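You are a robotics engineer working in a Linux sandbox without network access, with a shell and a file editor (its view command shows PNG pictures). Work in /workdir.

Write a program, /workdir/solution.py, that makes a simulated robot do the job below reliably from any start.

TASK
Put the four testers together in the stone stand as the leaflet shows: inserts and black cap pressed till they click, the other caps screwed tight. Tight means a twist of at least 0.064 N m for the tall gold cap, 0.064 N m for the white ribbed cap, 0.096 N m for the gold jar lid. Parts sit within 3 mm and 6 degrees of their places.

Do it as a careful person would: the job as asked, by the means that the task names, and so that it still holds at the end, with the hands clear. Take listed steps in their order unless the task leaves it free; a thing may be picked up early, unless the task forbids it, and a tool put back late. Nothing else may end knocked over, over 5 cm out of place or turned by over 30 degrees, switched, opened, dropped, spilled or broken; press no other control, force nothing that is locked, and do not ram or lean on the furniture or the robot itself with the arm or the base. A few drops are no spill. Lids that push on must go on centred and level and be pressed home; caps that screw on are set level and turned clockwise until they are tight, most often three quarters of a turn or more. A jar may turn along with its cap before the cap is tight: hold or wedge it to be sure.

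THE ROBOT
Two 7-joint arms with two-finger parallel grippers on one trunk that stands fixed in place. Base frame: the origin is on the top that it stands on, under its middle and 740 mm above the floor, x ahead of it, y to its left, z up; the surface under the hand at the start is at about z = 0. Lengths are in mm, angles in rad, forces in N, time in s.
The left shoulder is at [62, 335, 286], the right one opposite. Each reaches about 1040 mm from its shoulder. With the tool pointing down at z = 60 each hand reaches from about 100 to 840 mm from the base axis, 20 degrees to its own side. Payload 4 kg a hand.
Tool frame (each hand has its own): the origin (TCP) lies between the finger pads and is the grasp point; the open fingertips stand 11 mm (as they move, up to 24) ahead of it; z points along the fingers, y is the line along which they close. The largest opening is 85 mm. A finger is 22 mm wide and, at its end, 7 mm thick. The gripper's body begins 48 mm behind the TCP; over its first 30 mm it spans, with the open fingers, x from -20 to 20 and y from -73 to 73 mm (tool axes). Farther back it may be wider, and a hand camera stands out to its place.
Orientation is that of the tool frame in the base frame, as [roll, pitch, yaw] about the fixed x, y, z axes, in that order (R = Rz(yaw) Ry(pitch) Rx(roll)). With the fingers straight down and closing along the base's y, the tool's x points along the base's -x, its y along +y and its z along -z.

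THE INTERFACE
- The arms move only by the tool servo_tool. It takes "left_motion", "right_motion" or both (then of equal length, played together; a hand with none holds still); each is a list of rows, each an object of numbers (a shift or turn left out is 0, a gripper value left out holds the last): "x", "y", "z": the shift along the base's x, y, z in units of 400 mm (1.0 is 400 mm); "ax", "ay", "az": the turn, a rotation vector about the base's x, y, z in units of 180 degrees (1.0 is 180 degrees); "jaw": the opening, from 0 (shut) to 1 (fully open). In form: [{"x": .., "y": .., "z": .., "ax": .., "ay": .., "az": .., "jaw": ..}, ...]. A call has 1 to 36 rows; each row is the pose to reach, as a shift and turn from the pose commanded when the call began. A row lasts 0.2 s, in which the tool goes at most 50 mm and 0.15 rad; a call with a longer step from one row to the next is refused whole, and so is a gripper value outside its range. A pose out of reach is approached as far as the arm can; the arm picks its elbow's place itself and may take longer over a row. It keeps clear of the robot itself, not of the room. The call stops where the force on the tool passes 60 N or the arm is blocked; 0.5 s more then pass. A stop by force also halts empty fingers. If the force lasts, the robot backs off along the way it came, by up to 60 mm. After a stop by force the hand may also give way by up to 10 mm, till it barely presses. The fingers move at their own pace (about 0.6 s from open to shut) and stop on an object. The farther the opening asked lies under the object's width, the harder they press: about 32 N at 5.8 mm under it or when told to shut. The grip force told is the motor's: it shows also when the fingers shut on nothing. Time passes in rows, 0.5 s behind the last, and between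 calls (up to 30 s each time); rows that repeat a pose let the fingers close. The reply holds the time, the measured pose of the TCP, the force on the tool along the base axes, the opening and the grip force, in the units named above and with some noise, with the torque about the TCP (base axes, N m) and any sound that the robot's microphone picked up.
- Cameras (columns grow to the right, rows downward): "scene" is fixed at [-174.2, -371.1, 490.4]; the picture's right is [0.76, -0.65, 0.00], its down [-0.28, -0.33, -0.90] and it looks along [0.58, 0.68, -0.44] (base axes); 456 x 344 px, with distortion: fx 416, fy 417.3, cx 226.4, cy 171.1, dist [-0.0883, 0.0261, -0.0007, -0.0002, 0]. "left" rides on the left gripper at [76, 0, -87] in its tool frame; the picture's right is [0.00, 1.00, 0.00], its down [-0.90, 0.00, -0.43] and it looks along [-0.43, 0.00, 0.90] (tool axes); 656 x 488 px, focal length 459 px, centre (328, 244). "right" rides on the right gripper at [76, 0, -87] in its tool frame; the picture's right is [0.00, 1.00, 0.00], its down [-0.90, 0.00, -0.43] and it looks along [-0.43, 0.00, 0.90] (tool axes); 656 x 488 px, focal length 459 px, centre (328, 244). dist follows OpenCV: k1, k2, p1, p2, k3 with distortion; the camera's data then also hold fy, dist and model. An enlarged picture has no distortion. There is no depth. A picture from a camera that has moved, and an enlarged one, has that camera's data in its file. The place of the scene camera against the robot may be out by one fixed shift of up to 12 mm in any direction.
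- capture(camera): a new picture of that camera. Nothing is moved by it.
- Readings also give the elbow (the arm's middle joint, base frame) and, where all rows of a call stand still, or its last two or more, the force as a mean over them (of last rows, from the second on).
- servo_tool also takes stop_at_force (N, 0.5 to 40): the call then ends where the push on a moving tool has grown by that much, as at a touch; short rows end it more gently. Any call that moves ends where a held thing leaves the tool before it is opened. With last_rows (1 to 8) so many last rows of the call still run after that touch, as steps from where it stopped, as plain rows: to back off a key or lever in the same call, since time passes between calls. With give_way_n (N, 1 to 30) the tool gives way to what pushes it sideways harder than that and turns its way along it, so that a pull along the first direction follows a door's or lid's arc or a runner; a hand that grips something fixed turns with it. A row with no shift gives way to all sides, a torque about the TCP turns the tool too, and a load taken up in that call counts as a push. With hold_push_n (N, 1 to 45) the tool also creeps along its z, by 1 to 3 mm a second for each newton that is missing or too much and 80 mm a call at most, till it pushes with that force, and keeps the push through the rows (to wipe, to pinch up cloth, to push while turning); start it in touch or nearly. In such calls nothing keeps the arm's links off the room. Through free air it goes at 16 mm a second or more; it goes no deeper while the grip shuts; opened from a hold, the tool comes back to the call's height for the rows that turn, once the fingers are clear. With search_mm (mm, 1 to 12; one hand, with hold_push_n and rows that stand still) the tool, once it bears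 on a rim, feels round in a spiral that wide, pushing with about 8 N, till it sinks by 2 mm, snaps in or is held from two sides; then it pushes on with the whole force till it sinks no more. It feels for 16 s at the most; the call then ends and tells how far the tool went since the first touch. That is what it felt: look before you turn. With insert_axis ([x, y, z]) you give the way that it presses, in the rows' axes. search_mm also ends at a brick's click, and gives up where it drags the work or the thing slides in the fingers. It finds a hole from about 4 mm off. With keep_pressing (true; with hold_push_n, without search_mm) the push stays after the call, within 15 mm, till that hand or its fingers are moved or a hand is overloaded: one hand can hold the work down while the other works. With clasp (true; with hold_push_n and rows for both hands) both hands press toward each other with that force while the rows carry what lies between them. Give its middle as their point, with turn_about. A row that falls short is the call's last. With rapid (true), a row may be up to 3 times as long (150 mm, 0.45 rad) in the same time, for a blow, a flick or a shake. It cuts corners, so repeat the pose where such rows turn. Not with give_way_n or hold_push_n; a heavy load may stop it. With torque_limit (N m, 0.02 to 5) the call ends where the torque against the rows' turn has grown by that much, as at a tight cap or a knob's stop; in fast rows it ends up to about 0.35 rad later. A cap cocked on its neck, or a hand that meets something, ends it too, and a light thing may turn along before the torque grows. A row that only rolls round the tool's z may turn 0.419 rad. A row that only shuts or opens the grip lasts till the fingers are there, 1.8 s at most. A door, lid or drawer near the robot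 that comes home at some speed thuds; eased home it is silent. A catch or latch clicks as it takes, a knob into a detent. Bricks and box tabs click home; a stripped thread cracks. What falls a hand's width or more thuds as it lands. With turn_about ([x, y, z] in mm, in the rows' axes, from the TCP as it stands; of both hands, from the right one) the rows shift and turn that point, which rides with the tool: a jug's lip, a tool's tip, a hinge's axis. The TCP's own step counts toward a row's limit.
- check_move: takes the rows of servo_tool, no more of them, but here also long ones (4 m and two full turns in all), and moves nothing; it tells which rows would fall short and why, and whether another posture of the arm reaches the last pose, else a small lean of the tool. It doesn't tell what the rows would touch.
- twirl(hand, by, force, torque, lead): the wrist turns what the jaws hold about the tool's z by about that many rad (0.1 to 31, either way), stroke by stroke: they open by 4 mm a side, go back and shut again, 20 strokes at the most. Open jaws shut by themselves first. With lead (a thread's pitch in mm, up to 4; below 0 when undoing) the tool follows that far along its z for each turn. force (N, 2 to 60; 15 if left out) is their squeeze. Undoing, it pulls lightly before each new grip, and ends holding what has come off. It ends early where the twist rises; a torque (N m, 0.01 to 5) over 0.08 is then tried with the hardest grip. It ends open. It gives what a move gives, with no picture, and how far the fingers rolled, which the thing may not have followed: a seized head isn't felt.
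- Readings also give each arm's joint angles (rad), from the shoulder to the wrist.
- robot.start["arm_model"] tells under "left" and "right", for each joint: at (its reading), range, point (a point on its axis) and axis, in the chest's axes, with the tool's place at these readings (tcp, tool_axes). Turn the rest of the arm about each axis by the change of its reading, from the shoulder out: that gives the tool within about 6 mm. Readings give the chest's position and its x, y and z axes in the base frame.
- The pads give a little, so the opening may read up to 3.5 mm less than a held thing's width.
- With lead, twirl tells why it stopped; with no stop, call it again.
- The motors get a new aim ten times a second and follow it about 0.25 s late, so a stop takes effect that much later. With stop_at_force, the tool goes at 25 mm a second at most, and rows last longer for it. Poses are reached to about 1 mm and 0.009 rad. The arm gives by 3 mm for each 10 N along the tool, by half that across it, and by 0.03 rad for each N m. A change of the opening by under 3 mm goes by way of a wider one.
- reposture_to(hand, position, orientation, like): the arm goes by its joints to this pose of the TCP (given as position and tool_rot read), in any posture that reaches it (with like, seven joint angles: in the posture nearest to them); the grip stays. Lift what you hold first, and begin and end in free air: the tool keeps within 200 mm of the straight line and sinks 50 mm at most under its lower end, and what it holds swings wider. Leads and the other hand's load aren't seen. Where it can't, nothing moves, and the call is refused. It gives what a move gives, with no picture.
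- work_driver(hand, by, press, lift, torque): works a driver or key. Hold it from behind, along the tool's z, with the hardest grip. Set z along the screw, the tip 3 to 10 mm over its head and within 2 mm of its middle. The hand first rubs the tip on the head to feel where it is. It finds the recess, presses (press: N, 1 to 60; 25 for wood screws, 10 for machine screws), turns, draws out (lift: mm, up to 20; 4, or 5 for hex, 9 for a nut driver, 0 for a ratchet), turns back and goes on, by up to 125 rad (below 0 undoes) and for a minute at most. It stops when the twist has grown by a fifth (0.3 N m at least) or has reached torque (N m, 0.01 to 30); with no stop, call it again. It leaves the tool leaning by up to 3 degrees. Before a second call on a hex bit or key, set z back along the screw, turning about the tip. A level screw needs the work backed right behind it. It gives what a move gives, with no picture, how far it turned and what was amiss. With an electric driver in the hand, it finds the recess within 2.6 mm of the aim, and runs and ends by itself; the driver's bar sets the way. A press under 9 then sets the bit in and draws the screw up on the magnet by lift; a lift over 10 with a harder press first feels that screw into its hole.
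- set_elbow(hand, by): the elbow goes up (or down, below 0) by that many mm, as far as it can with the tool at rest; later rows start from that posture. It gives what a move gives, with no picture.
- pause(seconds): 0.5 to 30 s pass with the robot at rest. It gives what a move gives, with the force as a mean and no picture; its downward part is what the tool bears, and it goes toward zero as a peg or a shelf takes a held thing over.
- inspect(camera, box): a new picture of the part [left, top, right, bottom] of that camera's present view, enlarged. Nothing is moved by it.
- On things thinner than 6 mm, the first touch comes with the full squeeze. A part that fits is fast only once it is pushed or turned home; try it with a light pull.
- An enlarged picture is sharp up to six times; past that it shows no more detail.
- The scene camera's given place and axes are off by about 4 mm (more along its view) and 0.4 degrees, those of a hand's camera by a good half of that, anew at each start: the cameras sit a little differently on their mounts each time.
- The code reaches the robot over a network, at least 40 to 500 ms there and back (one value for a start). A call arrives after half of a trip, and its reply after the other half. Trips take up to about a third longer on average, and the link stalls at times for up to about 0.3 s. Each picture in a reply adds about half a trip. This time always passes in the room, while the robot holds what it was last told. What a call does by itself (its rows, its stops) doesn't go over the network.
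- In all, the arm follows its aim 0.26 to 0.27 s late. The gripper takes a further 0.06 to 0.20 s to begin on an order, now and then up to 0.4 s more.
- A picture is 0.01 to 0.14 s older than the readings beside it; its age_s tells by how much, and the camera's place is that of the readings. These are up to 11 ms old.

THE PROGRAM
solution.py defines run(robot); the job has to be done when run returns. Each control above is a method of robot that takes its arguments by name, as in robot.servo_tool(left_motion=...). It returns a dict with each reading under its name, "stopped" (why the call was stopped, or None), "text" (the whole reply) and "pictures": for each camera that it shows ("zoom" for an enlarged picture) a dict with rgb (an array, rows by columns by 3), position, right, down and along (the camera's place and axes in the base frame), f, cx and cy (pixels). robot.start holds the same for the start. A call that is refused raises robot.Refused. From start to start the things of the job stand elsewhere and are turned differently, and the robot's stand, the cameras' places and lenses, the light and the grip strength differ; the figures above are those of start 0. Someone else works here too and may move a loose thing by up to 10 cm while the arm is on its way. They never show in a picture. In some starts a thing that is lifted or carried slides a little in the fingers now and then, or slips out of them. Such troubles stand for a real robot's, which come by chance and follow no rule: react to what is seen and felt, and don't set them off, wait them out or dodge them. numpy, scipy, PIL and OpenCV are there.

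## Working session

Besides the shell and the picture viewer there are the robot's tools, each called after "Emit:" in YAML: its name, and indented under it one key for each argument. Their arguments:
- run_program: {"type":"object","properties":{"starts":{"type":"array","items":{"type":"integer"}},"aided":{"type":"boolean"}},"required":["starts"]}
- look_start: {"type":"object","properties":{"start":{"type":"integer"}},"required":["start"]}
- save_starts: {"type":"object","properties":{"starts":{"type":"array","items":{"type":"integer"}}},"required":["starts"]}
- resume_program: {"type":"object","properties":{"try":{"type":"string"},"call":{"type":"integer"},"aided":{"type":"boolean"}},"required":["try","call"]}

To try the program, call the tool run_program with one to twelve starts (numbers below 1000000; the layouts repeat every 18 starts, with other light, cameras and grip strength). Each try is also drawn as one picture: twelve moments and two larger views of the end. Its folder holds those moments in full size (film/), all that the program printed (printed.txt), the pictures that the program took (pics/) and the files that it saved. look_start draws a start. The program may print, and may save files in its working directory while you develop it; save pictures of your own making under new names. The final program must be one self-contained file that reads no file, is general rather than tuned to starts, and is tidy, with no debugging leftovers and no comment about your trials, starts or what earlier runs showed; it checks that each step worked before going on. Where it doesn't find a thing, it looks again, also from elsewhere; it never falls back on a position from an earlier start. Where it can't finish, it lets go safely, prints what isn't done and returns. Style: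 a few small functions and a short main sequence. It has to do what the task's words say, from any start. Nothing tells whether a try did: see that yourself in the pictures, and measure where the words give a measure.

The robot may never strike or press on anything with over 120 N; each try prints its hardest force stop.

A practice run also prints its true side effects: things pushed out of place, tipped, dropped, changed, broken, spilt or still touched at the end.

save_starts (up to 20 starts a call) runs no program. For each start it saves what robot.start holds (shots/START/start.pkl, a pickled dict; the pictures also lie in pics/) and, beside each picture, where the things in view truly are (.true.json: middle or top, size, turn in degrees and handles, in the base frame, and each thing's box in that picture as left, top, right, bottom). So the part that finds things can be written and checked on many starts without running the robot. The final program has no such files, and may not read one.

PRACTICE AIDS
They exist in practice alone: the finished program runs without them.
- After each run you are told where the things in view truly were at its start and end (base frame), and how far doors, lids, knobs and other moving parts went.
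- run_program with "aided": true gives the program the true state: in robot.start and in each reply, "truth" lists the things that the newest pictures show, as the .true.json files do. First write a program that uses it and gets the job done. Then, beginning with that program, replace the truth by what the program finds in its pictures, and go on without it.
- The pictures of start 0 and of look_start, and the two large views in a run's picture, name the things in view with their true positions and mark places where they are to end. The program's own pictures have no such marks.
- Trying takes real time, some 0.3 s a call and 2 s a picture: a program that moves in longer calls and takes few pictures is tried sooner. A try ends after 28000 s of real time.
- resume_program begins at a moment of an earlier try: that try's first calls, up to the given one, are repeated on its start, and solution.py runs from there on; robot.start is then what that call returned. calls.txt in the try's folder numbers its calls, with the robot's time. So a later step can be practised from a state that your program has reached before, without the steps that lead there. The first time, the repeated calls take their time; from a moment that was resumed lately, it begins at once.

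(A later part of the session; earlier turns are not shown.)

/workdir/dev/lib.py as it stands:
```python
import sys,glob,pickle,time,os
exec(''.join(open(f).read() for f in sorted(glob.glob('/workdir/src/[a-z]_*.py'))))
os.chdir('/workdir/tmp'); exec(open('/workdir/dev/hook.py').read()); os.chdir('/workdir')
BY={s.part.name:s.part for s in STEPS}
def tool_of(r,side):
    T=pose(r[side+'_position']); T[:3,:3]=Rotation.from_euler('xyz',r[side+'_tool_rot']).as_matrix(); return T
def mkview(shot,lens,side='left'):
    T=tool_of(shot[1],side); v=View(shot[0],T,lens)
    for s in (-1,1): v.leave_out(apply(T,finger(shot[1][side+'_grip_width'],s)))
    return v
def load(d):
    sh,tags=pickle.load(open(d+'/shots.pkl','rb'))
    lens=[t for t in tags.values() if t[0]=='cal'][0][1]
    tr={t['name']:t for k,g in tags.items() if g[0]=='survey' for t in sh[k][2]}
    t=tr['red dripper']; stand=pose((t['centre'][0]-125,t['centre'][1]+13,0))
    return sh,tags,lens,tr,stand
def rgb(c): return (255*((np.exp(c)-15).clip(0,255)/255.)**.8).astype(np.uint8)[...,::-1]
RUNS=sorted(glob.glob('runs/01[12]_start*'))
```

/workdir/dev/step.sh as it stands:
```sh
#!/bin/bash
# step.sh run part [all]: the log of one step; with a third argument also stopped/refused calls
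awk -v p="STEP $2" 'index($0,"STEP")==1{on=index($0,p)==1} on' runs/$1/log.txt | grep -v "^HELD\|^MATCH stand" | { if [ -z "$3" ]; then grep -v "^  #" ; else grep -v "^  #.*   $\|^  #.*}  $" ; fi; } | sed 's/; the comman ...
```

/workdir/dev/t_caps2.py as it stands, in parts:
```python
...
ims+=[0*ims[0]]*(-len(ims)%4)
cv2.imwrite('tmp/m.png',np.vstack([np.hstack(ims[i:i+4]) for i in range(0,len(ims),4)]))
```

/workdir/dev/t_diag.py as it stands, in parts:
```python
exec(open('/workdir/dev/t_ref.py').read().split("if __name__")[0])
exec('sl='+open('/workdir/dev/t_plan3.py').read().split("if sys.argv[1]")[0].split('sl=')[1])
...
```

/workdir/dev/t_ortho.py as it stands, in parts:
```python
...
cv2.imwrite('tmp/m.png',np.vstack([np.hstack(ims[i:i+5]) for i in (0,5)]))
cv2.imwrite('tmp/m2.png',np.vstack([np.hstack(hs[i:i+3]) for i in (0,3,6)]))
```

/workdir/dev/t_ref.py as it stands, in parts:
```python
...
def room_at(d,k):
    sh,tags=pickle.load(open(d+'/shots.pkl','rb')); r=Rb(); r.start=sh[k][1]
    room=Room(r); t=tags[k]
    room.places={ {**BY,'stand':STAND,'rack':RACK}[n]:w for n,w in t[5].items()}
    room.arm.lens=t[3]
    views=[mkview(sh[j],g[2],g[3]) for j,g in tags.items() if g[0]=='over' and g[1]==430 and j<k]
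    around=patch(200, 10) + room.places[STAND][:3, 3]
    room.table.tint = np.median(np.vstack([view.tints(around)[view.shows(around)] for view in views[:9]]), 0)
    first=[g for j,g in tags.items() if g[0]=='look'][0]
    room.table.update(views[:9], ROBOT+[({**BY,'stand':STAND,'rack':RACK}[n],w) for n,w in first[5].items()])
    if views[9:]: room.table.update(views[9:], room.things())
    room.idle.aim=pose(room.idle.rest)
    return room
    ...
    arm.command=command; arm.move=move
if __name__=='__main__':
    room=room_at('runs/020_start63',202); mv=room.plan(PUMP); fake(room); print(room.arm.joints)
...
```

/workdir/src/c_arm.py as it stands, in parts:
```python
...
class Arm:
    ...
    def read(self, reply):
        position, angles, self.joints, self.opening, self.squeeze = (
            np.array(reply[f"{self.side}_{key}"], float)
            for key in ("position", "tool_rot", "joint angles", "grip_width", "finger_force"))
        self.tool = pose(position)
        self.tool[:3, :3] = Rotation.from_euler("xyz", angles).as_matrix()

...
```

View /workdir/runs/030_start80/film.png

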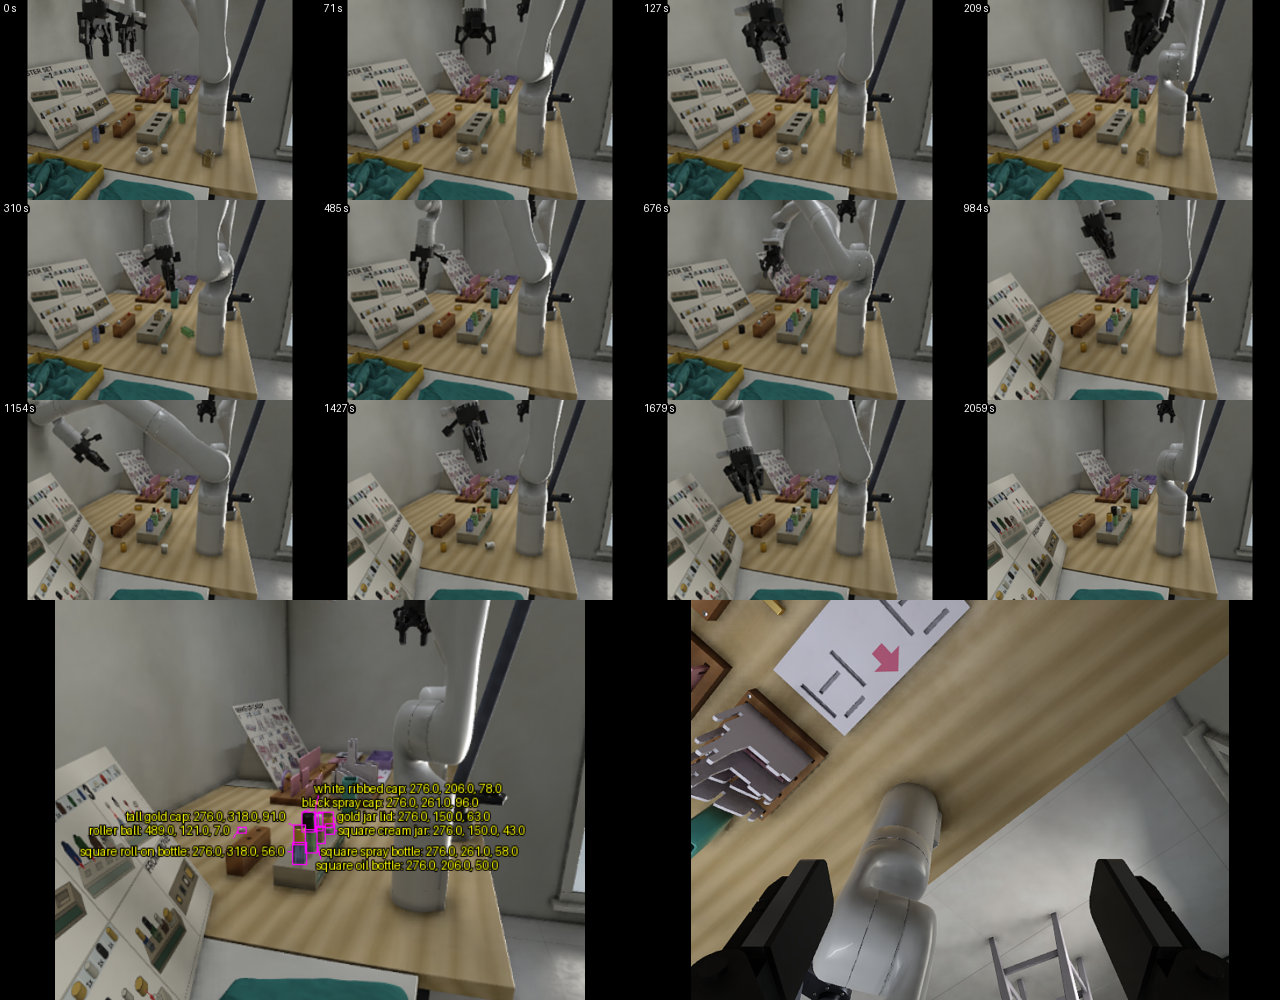

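```bash
cd /workdir; W=230 dev/step.sh 030_start80 "roller ball" x | head -120; sed -n 1,60p dev/trace.py
```

```text
STEP roller ball 728.4
CARRY roller ball left [275.9 318. 91.6] tilt=0 slopes 8 8
MATCH roller ball 0.81 [401.3 312.8 53.6] tilt=0 ([401.0, 313.0, 54.0], -90.0, 0, [43.0, 64.0])
 #353 l servo_ 3 t=746.1 p=[327.8, 298.5, 189.9] F=[0.2, -0.1, -0.9] Tz=0.04 yaw=-0.266 w=38.3 g=0.1 {'heard': 'thud'}
DROP roller ball [326.13 298.68 165.24]
TROUBLE carry dropped
FIND roller ball
SIGHT stand 0.70 [275.8 229.6 20. ] tilt=0 | 0.37 [275.8 245.5 20. ] tilt=0
SIGHT roller ball 0.67 [678. 74.7 10.6] tilt=180 | 0.60 [684.2 72.7 8.1] tilt=68 | 0.59 [681.8 70.8 10.6] tilt=0
MATCH roller ball 0.13 [672.4 65.2 8.1] tilt=68 ([413.0, 367.0, 7.0], 35.0, 96, [-3.0, 17.0])
EXAMINE roller ball [681.8 70.8 10.6] tilt=0 False
 #388 l servo_ 6 t=823.5 p=[531.4, 416.0, 232.2] F=[-0.4, -1.5, 3.9] Tz=0.01 yaw=3.135 w=38.6 g=0.5 stopped in row 4 (left hand): the force on the tool passed its limit at 70 N (the readings are from after the stop) {'stops so far
 #389 l repost 0 t=833.4 p=[542.9, 414.9, 232.3] F=[0.2, -0.3, 0.3] Tz=0.01 yaw=0.0 w=38.0 g=0.1 {'stops so far': '1, the hardest at 70 N'}
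 #390 l servo_ 5 t=834.4 p=[543.8, 415.4, 232.7] F=[0.2, 0.4, -0.4] Tz=-0.01 yaw=0.002 w=38.0 g=0.1 {'stop_at_force': 5} stopped in row 1 (left hand): FORCE {'stops so far': '1, the hardest at 70 N'}
EXAMINE roller ball [558.3 415.1 8.1] tilt=68 False
 #391 l servo_ 1 t=835.4 p=[543.7, 415.1, 249.6] F=[0.3, 0.5, -0.3] Tz=0.02 yaw=0.002 w=38.0 g=0.0 {'stops so far': '1, the hardest at 70 N'}
 #392 l repost 0 t=838.6 p=[655.8, 239.4, 257.5] F=[0.0, -0.2, 0.1] Tz=0.03 yaw=0.354 w=38.0 g=0.1 {'stops so far': '1, the hardest at 70 N'}
 #393 l repost 0 t=841.9 p=[659.2, 10.4, 250.5] F=[0.8, 0.2, 1.0] Tz=-0.01 yaw=0.808 w=38.0 g=0.2 {'stops so far': '1, the hardest at 70 N'}
 #394 l servo_ 6 t=843.8 p=[659.8, 9.2, 112.1] F=[-0.4, 0.1, 0.5] Tz=0.01 yaw=0.808 w=38.0 g=0.0 {'stops so far': '1, the hardest at 70 N'}
 #396 l servo_ 3 t=845.6 p=[659.8, 9.8, 190.4] F=[-0.3, -0.1, 0.1] Tz=0.01 yaw=0.808 w=38.0 g=0.2 {'stops so far': '1, the hardest at 70 N'}
 #397 l repost 0 t=855.1 p=[649.7, 0.9, 189.8] F=[0.3, 0.1, 0.1] Tz=-0.03 yaw=-2.33 w=38.0 g=0.1 {'stops so far': '1, the hardest at 70 N'}
 #398 l servo_ 4 t=856.6 p=[651.2, 1.4, 106.8] F=[0.6, 0.1, 1.1] Tz=0.01 yaw=-2.33 w=38.0 g=0.0 {'stops so far': '1, the hardest at 70 N'}
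MATCH roller ball 0.02 [688.2 42.8 7.1] tilt=96 ([325.0, 475.0, 7.0], -160.0, 96, [-4.0, 18.0])
EXAMINE roller ball [682.2 35. 8.1] tilt=68 False
 #400 l servo_ 6 t=861.0 p=[650.7, 2.1, 317.2] F=[0.0, 0.1, -0.5] Tz=0.03 yaw=-2.33 w=38.0 g=0.1 {'stops so far': '1, the hardest at 70 N'}
 #401 l repost 0 t=863.6 p=[432.5, -24.6, 315.6] F=[0.3, -0.6, -0.6] Tz=-0.02 yaw=-2.815 w=38.0 g=0.0 {'stops so far': '1, the hardest at 70 N'}
 #402 l repost 0 t=866.2 p=[175.4, 28.3, 315.5] F=[-0.5, 0.0, -0.4] Tz=-0.01 yaw=3.141 w=38.0 g=0.1 {'stops so far': '1, the hardest at 70 N'}
 #404 l repost 0 t=868.9 p=[175.3, 218.8, 315.7] F=[-0.2, 0.0, -0.6] Tz=0.0 yaw=-3.14 w=38.0 g=0.1 {'stops so far': '1, the hardest at 70 N'}
 #406 l repost 0 t=873.3 p=[219.4, 308.6, 317.2] F=[-0.1, 0.4, -0.6] Tz=0.03 yaw=-1.562 w=38.0 g=0.0 {'stops so far': '1, the hardest at 70 N'}
 #407 l repost 0 t=877.1 p=[203.9, 410.5, 319.6] F=[0.7, -0.5, -0.1] Tz=-0.02 yaw=-0.002 w=38.0 g=0.1 {'stops so far': '1, the hardest at 70 N'}
 #408 l servo_ 1 t=878.0 p=[204.5, 410.6, 311.9] F=[-0.1, -1.1, -0.5] Tz=0.02 yaw=-0.003 w=38.0 g=0.1 {'stops so far': '1, the hardest at 70 N'}
 #410 l repost 0 t=880.2 p=[255.8, 410.2, 320.1] F=[-0.6, -0.1, 0.3] Tz=-0.01 yaw=0.004 w=38.0 g=0.0 {'stops so far': '1, the hardest at 70 N'}
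 #411 l servo_ 1 t=881.1 p=[256.7, 410.5, 315.2] F=[0.3, -0.4, 0.3] Tz=0.02 yaw=0.004 w=38.0 g=0.0 {'stops so far': '1, the hardest at 70 N'}
 #413 l repost 0 t=884.4 p=[275.1, 246.4, 315.6] F=[-0.5, 0.5, 0.0] Tz=0.02 yaw=-1.181 w=38.0 g=0.1 {'stops so far': '1, the hardest at 70 N'}
 #415 l repost 0 t=887.5 p=[297.5, 55.9, 315.1] F=[-0.2, 0.6, 0.2] Tz=-0.01 yaw=-1.967 w=38.0 g=0.1 {'stops so far': '1, the hardest at 70 N'}
 #417 l repost 0 t=889.8 p=[426.8, 59.0, 315.7] F=[0.3, 0.5, 0.4] Tz=0.0 yaw=-1.569 w=38.0 g=0.1 {'stops so far': '1, the hardest at 70 N'}
 #419 l repost 0 t=892.3 p=[405.6, 241.5, 316.1] F=[0.0, -0.2, 0.1] Tz=0.0 yaw=-0.783 w=38.0 g=0.0 {'stops so far': '1, the hardest at 70 N'}
 #421 l repost 0 t=895.2 p=[396.5, 410.3, 315.1] F=[0.7, -0.2, -0.2] Tz=0.01 yaw=0.005 w=38.0 g=0.1 {'stops so far': '1, the hardest at 70 N'}
SIGHT roller ball 0.35 [324.6 469.9 10.7] tilt=180 | 0.31 [324.3 472.3 8.1] tilt=68 | 0.31 [ 504.6 -176.1 8.1] tilt=68
 #423 l repost 0 t=911.9 p=[335.8, 439.3, 315.4] F=[0.0, 0.9, 0.2] Tz=0.03 yaw=-1.236 w=38.0 g=0.0 {'stops so far': '1, the hardest at 70 N'}
 #424 l servo_ 8 t=914.4 p=[335.2, 437.2, 114.9] F=[-0.2, 0.5, -0.5] Tz=0.02 yaw=-1.237 w=38.0 g=0.0 {'stops so far': '1, the hardest at 70 N'}
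 #426 l servo_ 3 t=916.1 p=[335.1, 439.2, 190.4] F=[0.4, -0.4, 0.3] Tz=0.02 yaw=-1.237 w=38.0 g=0.1 {'stops so far': '1, the hardest at 70 N'}
 #427 l repost 0 t=921.2 p=[334.2, 484.6, 190.4] F=[0.2, -0.6, 1.2] Tz=-0.03 yaw=1.002 w=38.0 g=0.0 {'stops so far': '1, the hardest at 70 N'}
 #428 l servo_ 3 t=922.5 p=[334.3, 485.0, 119.3] F=[0.3, -0.2, 0.3] Tz=0.02 yaw=1.002 w=38.0 g=0.0 {'stops so far': '1, the hardest at 70 N'}
MATCH roller ball 0.65 [324.6 474.9 7.1] tilt=96 ([325.0, 475.0, 7.0], -160.0, 96, [-4.0, 18.0])
EXAMINE roller ball [324.6 469.9 10.7] tilt=180 True
CARRY roller ball left [490. 120. 7.1] tilt=96 slopes 11 11
 #430 l servo_ 3 t=933.4 p=[334.4, 484.3, 189.5] F=[-0.3, -0.5, -0.8] Tz=-0.01 yaw=1.002 w=38.0 g=0.1 {'stops so far': '1, the hardest at 70 N'}
 #431 l repost 0 t=938.4 p=[342.6, 449.5, 190.1] F=[-0.1, 0.1, -0.2] Tz=-0.03 yaw=-0.963 w=38.0 g=0.0 {'stops so far': '1, the hardest at 70 N'}
 #432 l servo_ 3 t=939.7 p=[341.2, 448.7, 122.1] F=[0.6, 0.2, -0.8] Tz=0.0 yaw=-0.962 w=38.0 g=0.0 {'stops so far': '1, the hardest at 70 N'}
 #433 l servo_ 1 t=940.8 p=[341.2, 448.6, 122.1] F=[0.4, 0.1, -0.2] Tz=-0.02 yaw=-0.964 w=23.4 g=0.0 {'stops so far': '1, the hardest at 70 N'}
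MATCH roller ball 0.69 [324.8 475. 7.1] tilt=96 ([325.0, 475.0, 7.0], -160.0, 96, [-4.0, 18.0])
 #435 l servo_ 19 t=945.9 p=[333.3, 464.1, 27.6] F=[0.1, 0.0, 0.3] Tz=0.0 yaw=-0.981 w=23.4 g=0.1 {'stop_at_force': 5} {'stops so far': '1, the hardest at 70 N'}
 #436 l servo_ 1 t=947.0 p=[333.4, 464.1, 27.5] F=[0.0, -1.2, -1.0] Tz=-0.03 yaw=-0.981 w=13.2 g=24.7 {'stops so far': '1, the hardest at 70 N'}
 #438 l servo_ 7 t=949.4 p=[333.6, 463.8, 87.7] F=[0.0, 0.7, 0.1] Tz=0.0 yaw=-0.979 w=13.2 g=25.1 {'stops so far': '1, the hardest at 70 N'}
 #439 l servo_ 3 t=950.8 p=[332.5, 463.2, 190.9] F=[0.7, 0.5, 0.4] Tz=0.0 yaw=-0.981 w=13.2 g=24.5 {'stops so far': '1, the hardest at 70 N'}
 #440 l repost 0 t=957.8 p=[500.2, 130.5, 189.8] F=[0.1, 0.6, -0.8] Tz=0.02 yaw=0.782 w=12.6 g=24.8 {'stops so far': '1, the hardest at 70 N'}
 #441 l servo_ 6 t=959.7 p=[499.5, 130.9, 53.2] F=[-0.3, -0.4, -0.2] Tz=-0.03 yaw=0.782 w=12.6 g=25.2 {'stops so far': '1, the hardest at 70 N'}
 #442 l servo_ 12 t=962.6 p=[499.7, 130.4, 26.3] F=[-0.2, 1.0, 1.7] Tz=0.01 yaw=0.782 w=12.6 g=25.1 {'stop_at_force': 3} stopped in row 11 (left hand): FORCE {'stops so far': '1, the hardest at 70 N'}
 #443 l servo_ 1 t=963.9 p=[499.6, 130.4, 26.2] F=[-1.1, 0.7, 0.1] Tz=-0.03 yaw=0.782 w=22.4 g=0.0 {'stops so far': '1, the hardest at 70 N'}
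 #444 l servo_ 4 t=965.6 p=[510.9, 143.8, 119.0] F=[-0.6, -0.8, 1.4] Tz=0.0 yaw=0.782 w=22.4 g=0.0 {'stops so far': '1, the hardest at 70 N'}
MATCH roller ball 0.74 [489.5 121.6 7.1] tilt=96 ([489.0, 121.0, 7.0], -64.0, 94, [-3.0, 17.0])
CARRY roller ball left [275.6 317.6 91.6] tilt=0 slopes 51 45
 #446 l servo_ 3 t=967.6 p=[511.8, 143.6, 189.6] F=[0.3, -0.1, -0.3] Tz=-0.02 yaw=0.782 w=22.4 g=0.0 {'stops so far': '1, the hardest at 70 N'}
 #447 l repost 0 t=976.0 p=[547.3, 167.6, 188.4] F=[-0.8, 0.1, -0.6] Tz=0.01 yaw=-1.742 w=22.4 g=0.1 stopped (left hand): the arm was blocked (hand on something outside) {'the left wrist leant on something, up to 86 N': '', 'harde
TROUBLE close_in the arm didn't get to its place (stopped (left hand): the arm was blocked (hand on something outside)
 #448 l servo_ 1 t=976.9 p=[547.2, 167.6, 200.8] F=[0.5, -0.1, -0.2] Tz=-0.01 yaw=-1.743 w=22.4 g=0.0 {'hardest press of base, trunk or arm so far': '84 N', 'stops so far': '2, the hardest at 70 N'}
 #449 r servo_ 1 t=977.9 p=[150.2, -530.1, 469.8] F=[-0.4, 0.0, -0.8] Tz=-0.02 yaw=-0.74 w=85.3 g=0.0 {'hardest press of base, trunk or arm so far': '84 N', 'stops so far': '2, the hardest at 70 N'}
FIND roller ball
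 #450 l servo_ 2 t=979.1 p=[547.8, 168.7, 260.3] F=[-0.2, -0.5, -0.2] Tz=-0.03 yaw=-1.744 w=22.4 g=0.0 {'hardest press of base, trunk or arm so far': '84 N', 'stops so far': '2, the hardest at 70 N'}
 #451 l repost 0 t=981.3 p=[444.1, 208.1, 318.2] F=[-0.8, 0.5, -0.2] Tz=0.02 yaw=-2.054 w=22.4 g=0.1 {'hardest press of base, trunk or arm so far': '84 N', 'stops so far': '2, the hardest at 70 N'}
 #452 l repost 0 t=983.6 p=[297.5, 250.2, 315.7] F=[0.1, -0.5, -0.5] Tz=-0.01 yaw=-2.356 w=22.4 g=0.1 {'hardest press of base, trunk or arm so far': '84 N', 'stops so far': '2, the hardest at 70 N'}
 #454 l repost 0 t=986.4 p=[423.1, 54.1, 315.2] F=[0.2, -0.1, -0.2] Tz=-0.02 yaw=-2.356 w=22.4 g=0.1 {'hardest press of base, trunk or arm so far': '84 N', 'stops so far': '2, the hardest at 70 N'}
 #456 l repost 0 t=988.7 p=[423.0, 215.7, 316.0] F=[0.0, -0.1, -0.3] Tz=-0.02 yaw=-2.355 w=22.4 g=0.0 {'hardest press of base, trunk or arm so far': '84 N', 'stops so far': '2, the hardest at 70 N'}
 #458 l repost 0 t=991.2 p=[574.1, 220.9, 315.0] F=[-0.2, -0.7, 0.3] Tz=0.01 yaw=-1.965 w=22.4 g=0.0 {'hardest press of base, trunk or arm so far': '84 N', 'stops so far': '2, the hardest at 70 N'}
 #460 l repost 0 t=993.5 p=[573.3, 60.9, 315.2] F=[-0.6, 0.3, 0.0] Tz=-0.03 yaw=-1.965 w=22.4 g=0.0 {'hardest press of base, trunk or arm so far': '84 N', 'stops so far': '2, the hardest at 70 N'}
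SIGHT roller ball 0.32 [485.2 120.8 7.1] tilt=96 | 0.30 [489.7 124.3 10.6] tilt=180 | 0.27 [ 501.5 -177.2 7.1] tilt=96
 #462 l repost 0 t=1006.8 p=[453.4, 115.0, 315.3] F=[0.4, 0.3, 0.1] Tz=0.0 yaw=-2.946 w=22.4 g=0.0 {'hardest press of base, trunk or arm so far': '84 N', 'stops so far': '2, the hardest at 70 N'}
 #463 l servo_ 9 t=1009.3 p=[452.2, 113.9, 111.5] F=[-0.2, 0.9, -0.4] Tz=0.01 yaw=-2.944 w=22.4 g=0.1 {'hardest press of base, trunk or arm so far': '84 N', 'stops so far': '2, the hardest at 70 N'}
 #465 l servo_ 3 t=1011.1 p=[451.7, 115.0, 188.9] F=[0.2, -0.3, 0.1] Tz=-0.01 yaw=-2.944 w=22.4 g=0.1 {'hardest press of base, trunk or arm so far': '84 N', 'stops so far': '2, the hardest at 70 N'}
 #466 l repost 0 t=1015.5 p=[484.1, 88.5, 189.8] F=[0.6, 0.5, -0.7] Tz=-0.01 yaw=-1.604 w=22.4 g=0.0 {'hardest press of base, trunk or arm so far': '84 N', 'stops so far': '2, the hardest at 70 N'}
 #467 l servo_ 4 t=1017.0 p=[483.8, 89.1, 112.3] F=[-0.1, -0.7, 0.1] Tz=-0.06 yaw=-1.606 w=22.4 g=0.2 {'hardest press of base, trunk or arm so far': '84 N', 'stops so far': '2, the hardest at 70 N'}
MATCH roller ball 0.44 [488.5 121.5 7.1] tilt=96 ([489.0, 121.0, 7.0], -64.0, 94, [-3.0, 17.0])
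EXAMINE roller ball [485.2 120.8 7.1] tilt=96 True
CARRY roller ball left [275.6 317.6 91.6] tilt=0 slopes 51 45
 #469 l servo_ 3 t=1021.0 p=[482.8, 90.1, 190.7] F=[-0.2, 0.5, 0.5] Tz=-0.02 yaw=-1.604 w=22.4 g=0.1 {'hardest press of base, trunk or arm so far': '84 N', 'stops so far': '2, the hardest at 70 N'}
 #470 l repost 0 t=1024.1 p=[502.7, 127.1, 189.4] F=[0.5, -0.2, -1.1] Tz=-0.01 yaw=-1.884 w=22.4 g=0.0 {'hardest press of base, trunk or arm so far': '84 N', 'stops so far': '2, the hardest at 70 N'}
 #471 l repost 0 t=1026.6 p=[534.4, 156.4, 189.7] F=[0.3, 0.6, 0.6] Tz=0.02 yaw=-2.166 w=22.4 g=0.0 stopped (left hand): the arm was blocked (hand on something outside) {'the left wrist leant on something, up to 41 N': '', 'hardes
TROUBLE close_in the arm didn't get to its place (stopped (left hand): the arm was blocked (hand on something outside)
 #472 l servo_ 1 t=1027.5 p=[534.8, 154.7, 199.8] F=[0.9, 0.4, 0.1] Tz=-0.02 yaw=-2.168 w=22.4 g=0.3 {'hardest press of base, trunk or arm so far': '84 N', 'stops so far': '3, the hardest at 70 N'}
 #473 r servo_ 1 t=1028.5 p=[150.0, -530.2, 469.9] F=[0.3, 0.0, 1.2] Tz=0.0 yaw=-0.74 w=85.3 g=0.0 {'hardest press of base, trunk or arm so far': '84 N', 'stops so far': '3, the hardest at 70 N'}
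FIND roller ball
 #474 l servo_ 2 t=1029.8 p=[534.4, 156.4, 237.3] F=[1.6, -0.8, -0.1] Tz=-0.05 yaw=-2.166 w=22.4 g=0.1 {'hardest press of base, trunk or arm so far': '84 N', 'stops so far': '3, the hardest at 70 N'}
 #475 l repost 0 t=1032.0 p=[438.8, 206.6, 307.8] F=[0.1, 0.2, -1.0] Tz=0.0 yaw=-2.262 w=22.4 g=0.0 {'hardest press of base, trunk or arm so far': '84 N', 'stops so far': '3, the hardest at 70 N'}
 #476 l repost 0 t=1034.2 p=[297.2, 249.9, 315.1] F=[0.4, 0.5, 0.3] Tz=-0.01 yaw=-2.354 w=22.4 g=0.1 {'hardest press of base, trunk or arm so far': '84 N', 'stops so far': '3, the hardest at 70 N'}
 #478 l repost 0 t=1037.1 p=[421.8, 54.0, 315.5] F=[-0.5, 0.8, -0.1] Tz=0.01 yaw=-2.36 w=22.4 g=0.0 {'hardest press of base, trunk or arm so far': '84 N', 'stops so far': '3, the hardest at 70 N'}
 #480 l repost 0 t=1039.6 p=[421.7, 214.7, 315.8] F=[0.5, -0.8, -0.1] Tz=0.01 yaw=-2.356 w=22.4 g=0.1 {'hardest press of base, trunk or arm so far': '84 N', 'stops so far': '3, the hardest at 70 N'}
 #482 l repost 0 t=1042.2 p=[572.9, 222.1, 315.1] F=[-0.4, 0.6, 0.4] Tz=0.02 yaw=-1.963 w=22.4 g=0.1 {'hardest press of base, trunk or arm so far': '84 N', 'stops so far': '3, the hardest at 70 N'}
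 #484 l repost 0 t=1044.4 p=[572.2, 60.0, 314.8] F=[-0.5, -1.5, -0.5] Tz=-0.02 yaw=-1.964 w=22.4 g=0.0 {'hardest press of base, trunk or arm so far': '84 N', 'stops so far': '3, the hardest at 70 N'}
SIGHT roller ball 0.33 [255.9 273.7 50.7] tilt=0 | 0.32 [ 501.4 -177.4 7.1] tilt=96 | 0.30 [255.9 273.9 50.7] tilt=180
 #486 l repost 0 t=1057.3 p=[375.9, 106.2, 332.3] F=[0.3, 0.6, -0.5] Tz=0.01 yaw=-1.89 w=22.4 g=0.1 {'hardest press of base, trunk or arm so far': '84 N', 'stops so far': '3, the hardest at 70 N'}
 #487 l repost 0 t=1059.5 p=[245.4, 243.2, 315.4] F=[0.3, -0.7, 0.5] Tz=0.01 yaw=-1.897 w=22.4 g=0.1 {'hardest press of base, trunk or arm so far': '84 N', 'stops so far': '3, the hardest at 70 N'}
 #488 l servo_ 7 t=1061.6 p=[245.7, 242.2, 155.8] F=[0.8, -0.3, 0.5] Tz=0.0 yaw=-1.899 w=22.4 g=0.1 {'hardest press of base, trunk or arm so far': '84 N', 'stops so far': '3, the hardest at 70 N'}
 #490 l servo_ 1 t=1063.0 p=[245.1, 242.9, 191.6] F=[1.0, -0.5, -0.5] Tz=0.03 yaw=-1.899 w=22.4 g=0.1 {'hardest press of base, trunk or arm so far': '84 N', 'stops so far': '3, the hardest at 70 N'}
 #491 l repost 0 t=1065.8 p=[250.5, 270.7, 189.9] F=[0.5, 0.9, 0.0] Tz=0.01 yaw=-0.616 w=22.4 g=0.0 {'hardest press of base, trunk or arm so far': '84 N', 'stops so far': '3, the hardest at 70 N'}
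 #492 l repost 0 t=1068.7 p=[281.9, 292.7, 189.4] F=[-0.3, -0.9, -0.3] Tz=-0.02 yaw=0.642 w=22.4 g=0.1 {'hardest press of base, trunk or arm so far': '84 N', 'stops so far': '3, the hardest at 70 N'}
 #493 l servo_ 2 t=1069.8 p=[281.4, 292.5, 155.9] F=[0.3, -0.7, 0.7] Tz=0.03 yaw=0.641 w=22.4 g=0.0 {'hardest press of base, trunk or arm so far': '84 N', 'stops so far': '3, the hardest at 70 N'}
MATCH roller ball 0.19 [264.6 267.3 47.1] tilt=96 ([489.0, 121.0, 7.0], -64.0, 94, [-3.0, 17.0])
EXAMINE roller ball [255.9 273.7 50.7] tilt=0 False
 #495 l servo_ 1 t=1074.2 p=[281.9, 293.5, 189.1] F=[-0.6, 0.4, -0.2] Tz=0.02 yaw=0.64 w=22.4 g=0.0 {'hardest press of base, trunk or arm so far': '84 N', 'stops so far': '3, the hardest at 70 N'}
 #496 l repost 0 t=1077.7 p=[496.8, 153.3, 190.2] F=[-0.3, -0.3, 0.4] Tz=0.01 yaw=1.365 w=22.4 g=0.1 {'hardest press of base, trunk or arm so far': '84 N', 'stops so far': '3, the hardest at 70 N'}
 #497 l servo_ 4 t=1079.2 p=[497.0, 154.7, 114.0] F=[0.3, 0.0, -0.1] Tz=-0.02 yaw=1.365 w=22.4 g=0.0 {'hardest press of base, trunk or arm so far': '84 N', 'stops so far': '3, the hardest at 70 N'}
 #499 l servo_ 3 t=1081.0 p=[495.9, 153.5, 190.3] F=[-0.1, 0.6, 0.1] Tz=-0.01 yaw=1.363 w=22.4 g=0.1 {'hardest press of base, trunk or arm so far': '84 N', 'stops so far': '3, the hardest at 70 N'}
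 #500 l repost 0 t=1084.8 p=[521.9, 122.9, 189.8] F=[0.3, -0.9, -0.9] Tz=-0.01 yaw=0.021 w=22.4 g=0.1 {'hardest press of base, trunk or arm so far': '84 N', 'stops so far': '3, the hardest at 70 N'}
 #501 l servo_ 4 t=1086.3 p=[522.1, 121.5, 113.5] F=[-0.5, 0.2, 0.9] Tz=0.02 yaw=0.023 w=22.4 g=0.0 {'hardest press of base, trunk or arm so far': '84 N', 'stops so far': '3, the hardest at 70 N'}
MATCH roller ball 0.60 [489.7 121.4 7.1] tilt=96 ([489.0, 121.0, 7.0], -64.0, 94, [-3.0, 17.0])
EXAMINE roller ball [489.5 122. 8.1] tilt=68 True
CARRY roller ball left [275.6 317.6 91.6] tilt=0 slopes 51 45
 #503 l servo_ 3 t=1090.0 p=[520.6, 122.9, 190.1] F=[0.5, 0.2, 0.3] Tz=-0.03 yaw=0.023 w=22.4 g=0.1 {'hardest press of base, trunk or arm so far': '84 N', 'stops so far': '3, the hardest at 70 N'}
 #504 l repost 0 t=1096.4 p=[542.3, 155.3, 185.8] F=[0.3, -0.2, -0.4] Tz=0.01 yaw=-1.648 w=22.4 g=0.0 stopped (left hand): the arm was blocked (hand on something outside) {'the left wrist leant on something, up to 61 N': '', 'hard
TAGS = {}
ROOM = []
def _wrap(name, after=None, before=None):
    f = globals()[name]
    def g(*a, **k):
        if before: before(*a)
        try: r = f(*a, **k)
        except Trouble as e:
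            if not getattr(e, 'told', 0): note('TROUBLE', name, e); e.told = 1
            raise
        if after: after(r, *a)
        return r
    globals()[name] = g
def _spy(): return ROOM[0].arm.robot
def _tag(*t): 
    r = ROOM[0]; TAGS[_spy().n] = (*t, r.arm.lens, r.arm.side, {k.name: v for k, v in r.places.items()})
def _brief(part, w): return f'{middle(part, w).round(1)} tilt={np.degrees(np.arccos(w[2,2].clip(-1,1))):.0f}'
_wrap('find_stand', lambda r, room: note('STAND', show(room.places[STAND]), difference(LENS, room.arm.lens)), lambda room: ROOM.append(room))
_wrap('overhead', lambda r, room, p, h: _tag('over', h))
_wrap('sightings', lambda r, room, l, shape, tl, ways: note('SIGHT', shape.name, ' | '.join(f'{s:.2f} {_brief(shape, w)}' for s, _, w in r[:3 if len(ways) > 1 else 2])))
_wrap('find_parts', lambda r, room: note('MISSING', [p.name for p in STEP_OF if p not in room.places], room.table.tint))
_wrap('close_view', lambda r, room, part, where: _tag('look', part.name, where))
_wrap('look_in_hand', lambda r, arm, part, held: (_tag('hand', part.name, held), note('HELD', part.name, _brief(part, arm.tool @ held), tell(arm.robot, part))))
_wrap('likeness', lambda r, *a: note(f'LIKE {r:.2f}'))
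_m = match
def match(views, shape, where):
    r = _m(views, shape, where)
    if views[0].focal > 470 or (shape is STAND and STAND in ROOM[0].places): note(f'MATCH {shape.name} {r:.2f}', _brief(shape, where), tell(_spy(), shape))
    return r
_wrap('look_at', lambda r, room, part: None)
_wrap('examine', lambda r, room, part, g: note('EXAMINE', part.name, _brief(part, g), part in room.places))
_wrap('find', None, lambda room, part: (note('FIND', part.name), print('find', part.name, _spy().last['t'])))
_wrap('fetch_out', None, lambda room, step, move: (note('FETCH', step.part.name), print('fetch', step.part.name)))
_wrap('set_aside', None, lambda room, part, *a: (note('PUTBACK', part.name), print('put back', part.name, _spy().last['t'])))
_wrap('carry', None, lambda room, step, move: note('CARRY', step.part.name, room.arm.side, _brief(step.part, move.place), f'slopes {np.degrees(np.arccos(-move.pick[2,2].clip(-1,1))):.0f} {np.degrees(np.arccos(-move.put[2,2].clip(-1,1))):.0f}'))
for _n in ('insert', 'close_in', 'squeeze', 'press', 'screw', 'calibrate', 'spot_stand'): _wrap(_n)
_wrap('do_step', lambda r, room, step: note('DONE', step.part.name, room.arm.clicked, round(room.arm.screwed, 1)), lambda room, step: note('STEP', step.part.name, _spy().last['t']))
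_run = run
def run(robot):
    spy = Spy(robot)
    try: _run(spy)
    finally:
        keep = {k: v for k, v in spy.shots.items()}
        pickle.dump((keep, TAGS), open('shots.pkl', 'wb'))
_plan = Room.plan
def _p(self, part):
    try: return _plan(self, part)
    except Trouble as e:
        note('NOPLAN', part.name, _brief(part, self.places[part])); raise
Room.plan = _p
```

```bash
cd /workdir; grep -n "#3[6-9][0-9] " runs/030_start80/log.txt | cut -c1-200; grep -n "SIGHT roller" runs/030_start80/log.txt | head -3; cat dev/hook.py | head -60; ls runs/030_start80 runs/030_start80/film
```

```text
390:  #361 l repost 0 t=757.1 p=[238.0, 269.7, 316.4] F=[-0.4, 0.9, 0.4] Tz=0.01 yaw=-0.784 w=38.3 g=0.0   
391:  #362 l servo_ 1 t=758.1 p=[238.2, 269.4, 312.2] F=[-0.4, 0.9, 0.5] Tz=0.01 yaw=-0.787 w=38.3 g=0.1   
392:  #364 l repost 0 t=760.7 p=[329.3, 322.0, 315.5] F=[1.1, -0.1, -0.7] Tz=0.02 yaw=-0.393 w=38.3 g=0.0   
393:  #366 l repost 0 t=763.4 p=[345.9, 177.2, 315.9] F=[0.6, -0.2, -0.3] Tz=0.04 yaw=-1.178 w=38.3 g=0.1   
418:  #368 l repost 0 t=771.9 p=[235.3, 246.1, 315.2] F=[0.1, 0.5, 0.6] Tz=0.0 yaw=-1.181 w=38.3 g=0.1   
419:  #370 l repost 0 t=774.4 p=[257.1, 369.1, 316.4] F=[0.1, -0.7, -0.4] Tz=0.01 yaw=-0.782 w=38.3 g=0.1   
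420:  #372 l repost 0 t=776.6 p=[385.9, 399.6, 316.4] F=[0.3, -0.6, -0.1] Tz=0.02 yaw=-0.789 w=38.3 g=0.1   
421:  #373 l servo_ 1 t=777.5 p=[385.9, 399.8, 315.4] F=[-0.5, -1.0, -0.7] Tz=-0.03 yaw=-0.787 w=38.3 g=0.1   
422:  #375 l repost 0 t=780.1 p=[407.5, 247.9, 315.0] F=[0.3, 0.3, 0.2] Tz=0.0 yaw=-1.573 w=38.3 g=0.1   
424:  #377 l repost 0 t=794.4 p=[572.2, 193.0, 278.4] F=[-0.3, 0.4, -0.2] Tz=0.01 yaw=-1.878 w=38.3 g=0.1   
425:  #378 l repost 0 t=797.2 p=[662.5, 28.2, 218.0] F=[0.1, 0.4, -0.2] Tz=0.02 yaw=-1.988 w=38.3 g=0.0   
426:  #379 l servo_ 5 t=798.9 p=[661.5, 27.8, 109.9] F=[-0.1, 0.4, 0.1] Tz=0.0 yaw=-1.988 w=38.3 g=0.1   
427:  #381 l servo_ 3 t=800.7 p=[662.1, 27.8, 190.6] F=[-0.1, -0.3, -0.4] Tz=0.05 yaw=-1.99 w=38.3 g=0.0   
428:  #382 l repost 0 t=810.6 p=[661.1, 24.2, 190.4] F=[-0.7, 0.6, 0.2] Tz=0.03 yaw=1.15 w=38.3 g=0.0   
429:  #383 l servo_ 4 t=812.1 p=[661.9, 23.6, 107.5] F=[-0.6, -0.2, 0.1] Tz=-0.01 yaw=1.149 w=38.3 g=0.0   
432:  #385 l servo_ 4 t=815.9 p=[660.4, 25.2, 220.3] F=[-0.8, -0.1, 0.1] Tz=-0.03 yaw=1.148 w=38.3 g=0.0   
433:  #386 l repost 0 t=819.3 p=[667.4, 248.4, 244.6] F=[0.2, -0.3, -0.7] Tz=0.0 yaw=2.035 w=40.7 g=0.1   
434:  #387 l repost 0 t=822.1 p=[526.1, 415.1, 251.1] F=[1.6, -1.1, 1.5] Tz=0.04 yaw=-3.14 w=38.6 g=0.5   
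435:  #388 l servo_ 6 t=823.5 p=[531.4, 416.0, 232.2] F=[-0.4, -1.5, 3.9] Tz=0.01 yaw=3.135 w=38.6 g=0.5  stopped in row 4 (left hand): the force on the tool passed its limit at 70 N (the readings are
436:  #389 l repost 0 t=833.4 p=[542.9, 414.9, 232.3] F=[0.2, -0.3, 0.3] Tz=0.01 yaw=0.0 w=38.0 g=0.1   {'stops so far': '1, the hardest at 70 N'}
437:  #390 l servo_ 5 t=834.4 p=[543.8, 415.4, 232.7] F=[0.2, 0.4, -0.4] Tz=-0.01 yaw=0.002 w=38.0 g=0.1 {'stop_at_force': 5} stopped in row 1 (left hand): FORCE {'stops so far': '1, the hardest at 70
439:  #391 l servo_ 1 t=835.4 p=[543.7, 415.1, 249.6] F=[0.3, 0.5, -0.3] Tz=0.02 yaw=0.002 w=38.0 g=0.0   {'stops so far': '1, the hardest at 70 N'}
440:  #392 l repost 0 t=838.6 p=[655.8, 239.4, 257.5] F=[0.0, -0.2, 0.1] Tz=0.03 yaw=0.354 w=38.0 g=0.1   {'stops so far': '1, the hardest at 70 N'}
441:  #393 l repost 0 t=841.9 p=[659.2, 10.4, 250.5] F=[0.8, 0.2, 1.0] Tz=-0.01 yaw=0.808 w=38.0 g=0.2   {'stops so far': '1, the hardest at 70 N'}
442:  #394 l servo_ 6 t=843.8 p=[659.8, 9.2, 112.1] F=[-0.4, 0.1, 0.5] Tz=0.01 yaw=0.808 w=38.0 g=0.0   {'stops so far': '1, the hardest at 70 N'}
443:  #396 l servo_ 3 t=845.6 p=[659.8, 9.8, 190.4] F=[-0.3, -0.1, 0.1] Tz=0.01 yaw=0.808 w=38.0 g=0.2   {'stops so far': '1, the hardest at 70 N'}
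444:  #397 l repost 0 t=855.1 p=[649.7, 0.9, 189.8] F=[0.3, 0.1, 0.1] Tz=-0.03 yaw=-2.33 w=38.0 g=0.1   {'stops so far': '1, the hardest at 70 N'}
445:  #398 l servo_ 4 t=856.6 p=[651.2, 1.4, 106.8] F=[0.6, 0.1, 1.1] Tz=0.01 yaw=-2.33 w=38.0 g=0.0   {'stops so far': '1, the hardest at 70 N'}
42:SIGHT roller ball 0.66 [401.2 312.5  53.6] tilt=0 | 0.05 [390.3 327.5  53.6] tilt=0
423:SIGHT roller ball 0.67 [678.   74.7  10.6] tilt=180 | 0.60 [684.2  72.7   8.1] tilt=68 | 0.59 [681.8  70.8  10.6] tilt=0
462:SIGHT roller ball 0.35 [324.6 469.9  10.7] tilt=180 | 0.31 [324.3 472.3   8.1] tilt=68 | 0.31 [ 504.6 -176.1    8.1] tilt=68
# ======== development hook
import pickle, time as _time
np.set_printoptions(precision=2, suppress=True, linewidth=200)
LOG = open('log.txt', 'w')
def note(*a):
    print(*a, file=LOG); LOG.flush()
class Spy:
    def __init__(s, robot):
        s.r, s.start, s.Refused, s.n, s.shots, s.last = robot, robot.start, robot.Refused, 0, {}, robot.start
        s.side = 'left'
    def __getattr__(s, name):
        def call(**k):
            s.n += 1
            try: r = getattr(s.r, name)(**k)
            except s.r.Refused as e:
                note(f'  #{s.n} {name} REFUSED {e}', {a: np.round(b, 3).tolist() for a, b in k.items() if a in ('position', 'orientation', 'like')}, s.last['left_joint angles']); raise
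            if 'left_position' in r:
                s.last = r; d = k.get('hand', 'right' if 'right_motion' in k else 'left')
                extra = {a: b for a, b in k.items() if not a.endswith('motion') and a not in ('position', 'orientation', 'like', 'hand')}
                known = ('t', 'text', 'stopped', 'pictures', 'truth', 'chest position', 'chest axes')
                more = {a: b for a, b in r.items() if a not in known and not a.startswith(('left_', 'right_'))}
                note(f"  #{s.n} {d[0]} {name[:6]} {len(k.get(d+'_motion', []))} t={r['t']} p={r[d+'_position']} F={r[d+'_wrist_force']} Tz={r[d+'_wrist_torque'][2]} yaw={r[d+'_tool_rot'][2]} w={r[d+'_grip_width']} g={r[d+'_finger_force']}", extra or '', (r['stopped'] or '').replace('the force on the tool changed by as much as was asked', 'FORCE').split('; the commanded')[0][:150], {a: b for a, b in more.items() if 'allow' not in a and not a.startswith('stopped')} or '')
            else:
                s.shots[s.n] = (list(r['pictures'].values())[0], {a: b for a, b in s.last.items() if a not in ('pictures', 'text', 'truth')}, r.get('truth'))
            return r
        return call
def show(T):
    return f'{T[:3,3].round(2)} z={T[:3,2].round(3)} yaw={np.degrees(np.arctan2(T[1,0],T[0,0])):.1f}'
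def draw(view, shape, where, name):
    im = (np.exp(view.colour) - 15).clip(0, 255).astype(np.uint8)[..., ::-1].copy()
    im = (255 * (im / 255.) ** .7).astype(np.uint8)
    for u in view.project(apply(where, outline(shape, where, view.eye, view.things)[0])):
        cv2.circle(im, tuple((u.clip(-999, 1999) * 16).round().astype(int)), 18, (255, 0, 255), -1, cv2.LINE_AA, 4)
    cv2.imwrite(name.replace(' ', '') + '.jpg', im)
NAMES={'square cream jar':JAR,'square oil bottle':OIL,'square spray bottle':SPRAY,'square roll-on bottle':ROLL_ON,'inner lid':INNER_LID,'red dripper':DRIPPER,'roller ball':BALL,'spray pump':PUMP,'gold jar lid':JAR_LID,'white ribbed cap':WHITE_CAP,'black spray cap':BLACK_CAP,'tall gold cap':GOLD_CAP}
def truth(robot, since=0):
    return {t['name']: t for n, s in robot.shots.items() if n >= since for t in s[2] or ()}
def true_pose(t):
    sh = NAMES[t['name']]; x, y, z = t['centre']; yaw = np.radians(t['yaw'])
    if t['tilt'] > 60:
        return resting(sh, 90, yaw - pi / 2, (x, y, 0))
    return pose((x, y, t['foot_top_z'][0]), yaw)
def tell(robot, part):
    t = {NAMES.get(k): v for k, v in truth(robot, robot.n).items()}.get(part)
    return t and (t['centre'], t['yaw'], t['tilt'], t['foot_top_z'])
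runs/030_start80:
calls.txt
film
film.png
log.txt
pics
printed.txt
shots.pkl
solution.py

runs/030_start80/film:
00_0s.png
01_71s.png
02_127s.png
03_209s.png
04_310s.png
05_485s.png
06_676s.png
07_984s.png
08_1154s.png
09_1427s.png
10_1679s.png
11_2059s.png
```

```bash
cd /workdir; cat > dev/t_map.py <<'E'
exec(open('/workdir/dev/t_ref.py').read().split("if __name__")[0])
d=sys.argv[1]; sh,tags=pickle.load(open(d+'/shots.pkl','rb'))
print([(k,t[0]) for k,t in tags.items() if int(sys.argv[2])-40<k<int(sys.argv[2])+10])
def draw(room):
    im=np.dstack([room.table.bare*200]*3).astype(np.uint8); im=cv2.resize(im,None,fx=2,fy=2,interpolation=cv2.INTER_NEAREST)
    for x in range(-400,1000,100): cv2.line(im,((x+400)*2//5,0),((x+400)*2//5,800),(0,0,255),1); cv2.putText(im,str(x),((x+400)*2//5,12),0,.35,(0,255,255))
    for y in range(-800,1200,100): cv2.line(im,(0,(y+800)*2//5),(560,(y+800)*2//5),(0,0,255),1); cv2.putText(im,str(y),(0,(y+800)*2//5),0,.35,(0,255,255))
    return im
first=min(k for k,t in tags.items() if t[0]=='look')
k=min(k for k,t in tags.items() if t[0]=='look' and k>=int(sys.argv[2]))
cv2.imwrite('tmp/m.png',np.hstack([draw(room_at(d,first)),draw(room_at(d,k))]))
ov=[j for j,t in tags.items() if t[0]=='over' and j<k][-5:]
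cv2.imwrite('tmp/m2.png',np.vstack([np.hstack([sh[j][0]['rgb'][...,::-1] for j in p]) for p in (ov[1:3],ov[3:5])]))
E
export OMP_NUM_THREADS=1; python dev/t_map.py runs/030_start80 375
```

```text
[(336, 'look'), (345, 'look'), (348, 'hand'), (358, 'over'), (360, 'over'), (363, 'over'), (365, 'over'), (367, 'over'), (369, 'over'), (371, 'over'), (374, 'over'), (376, 'over'), (380, 'look'), (384, 'look')]
```

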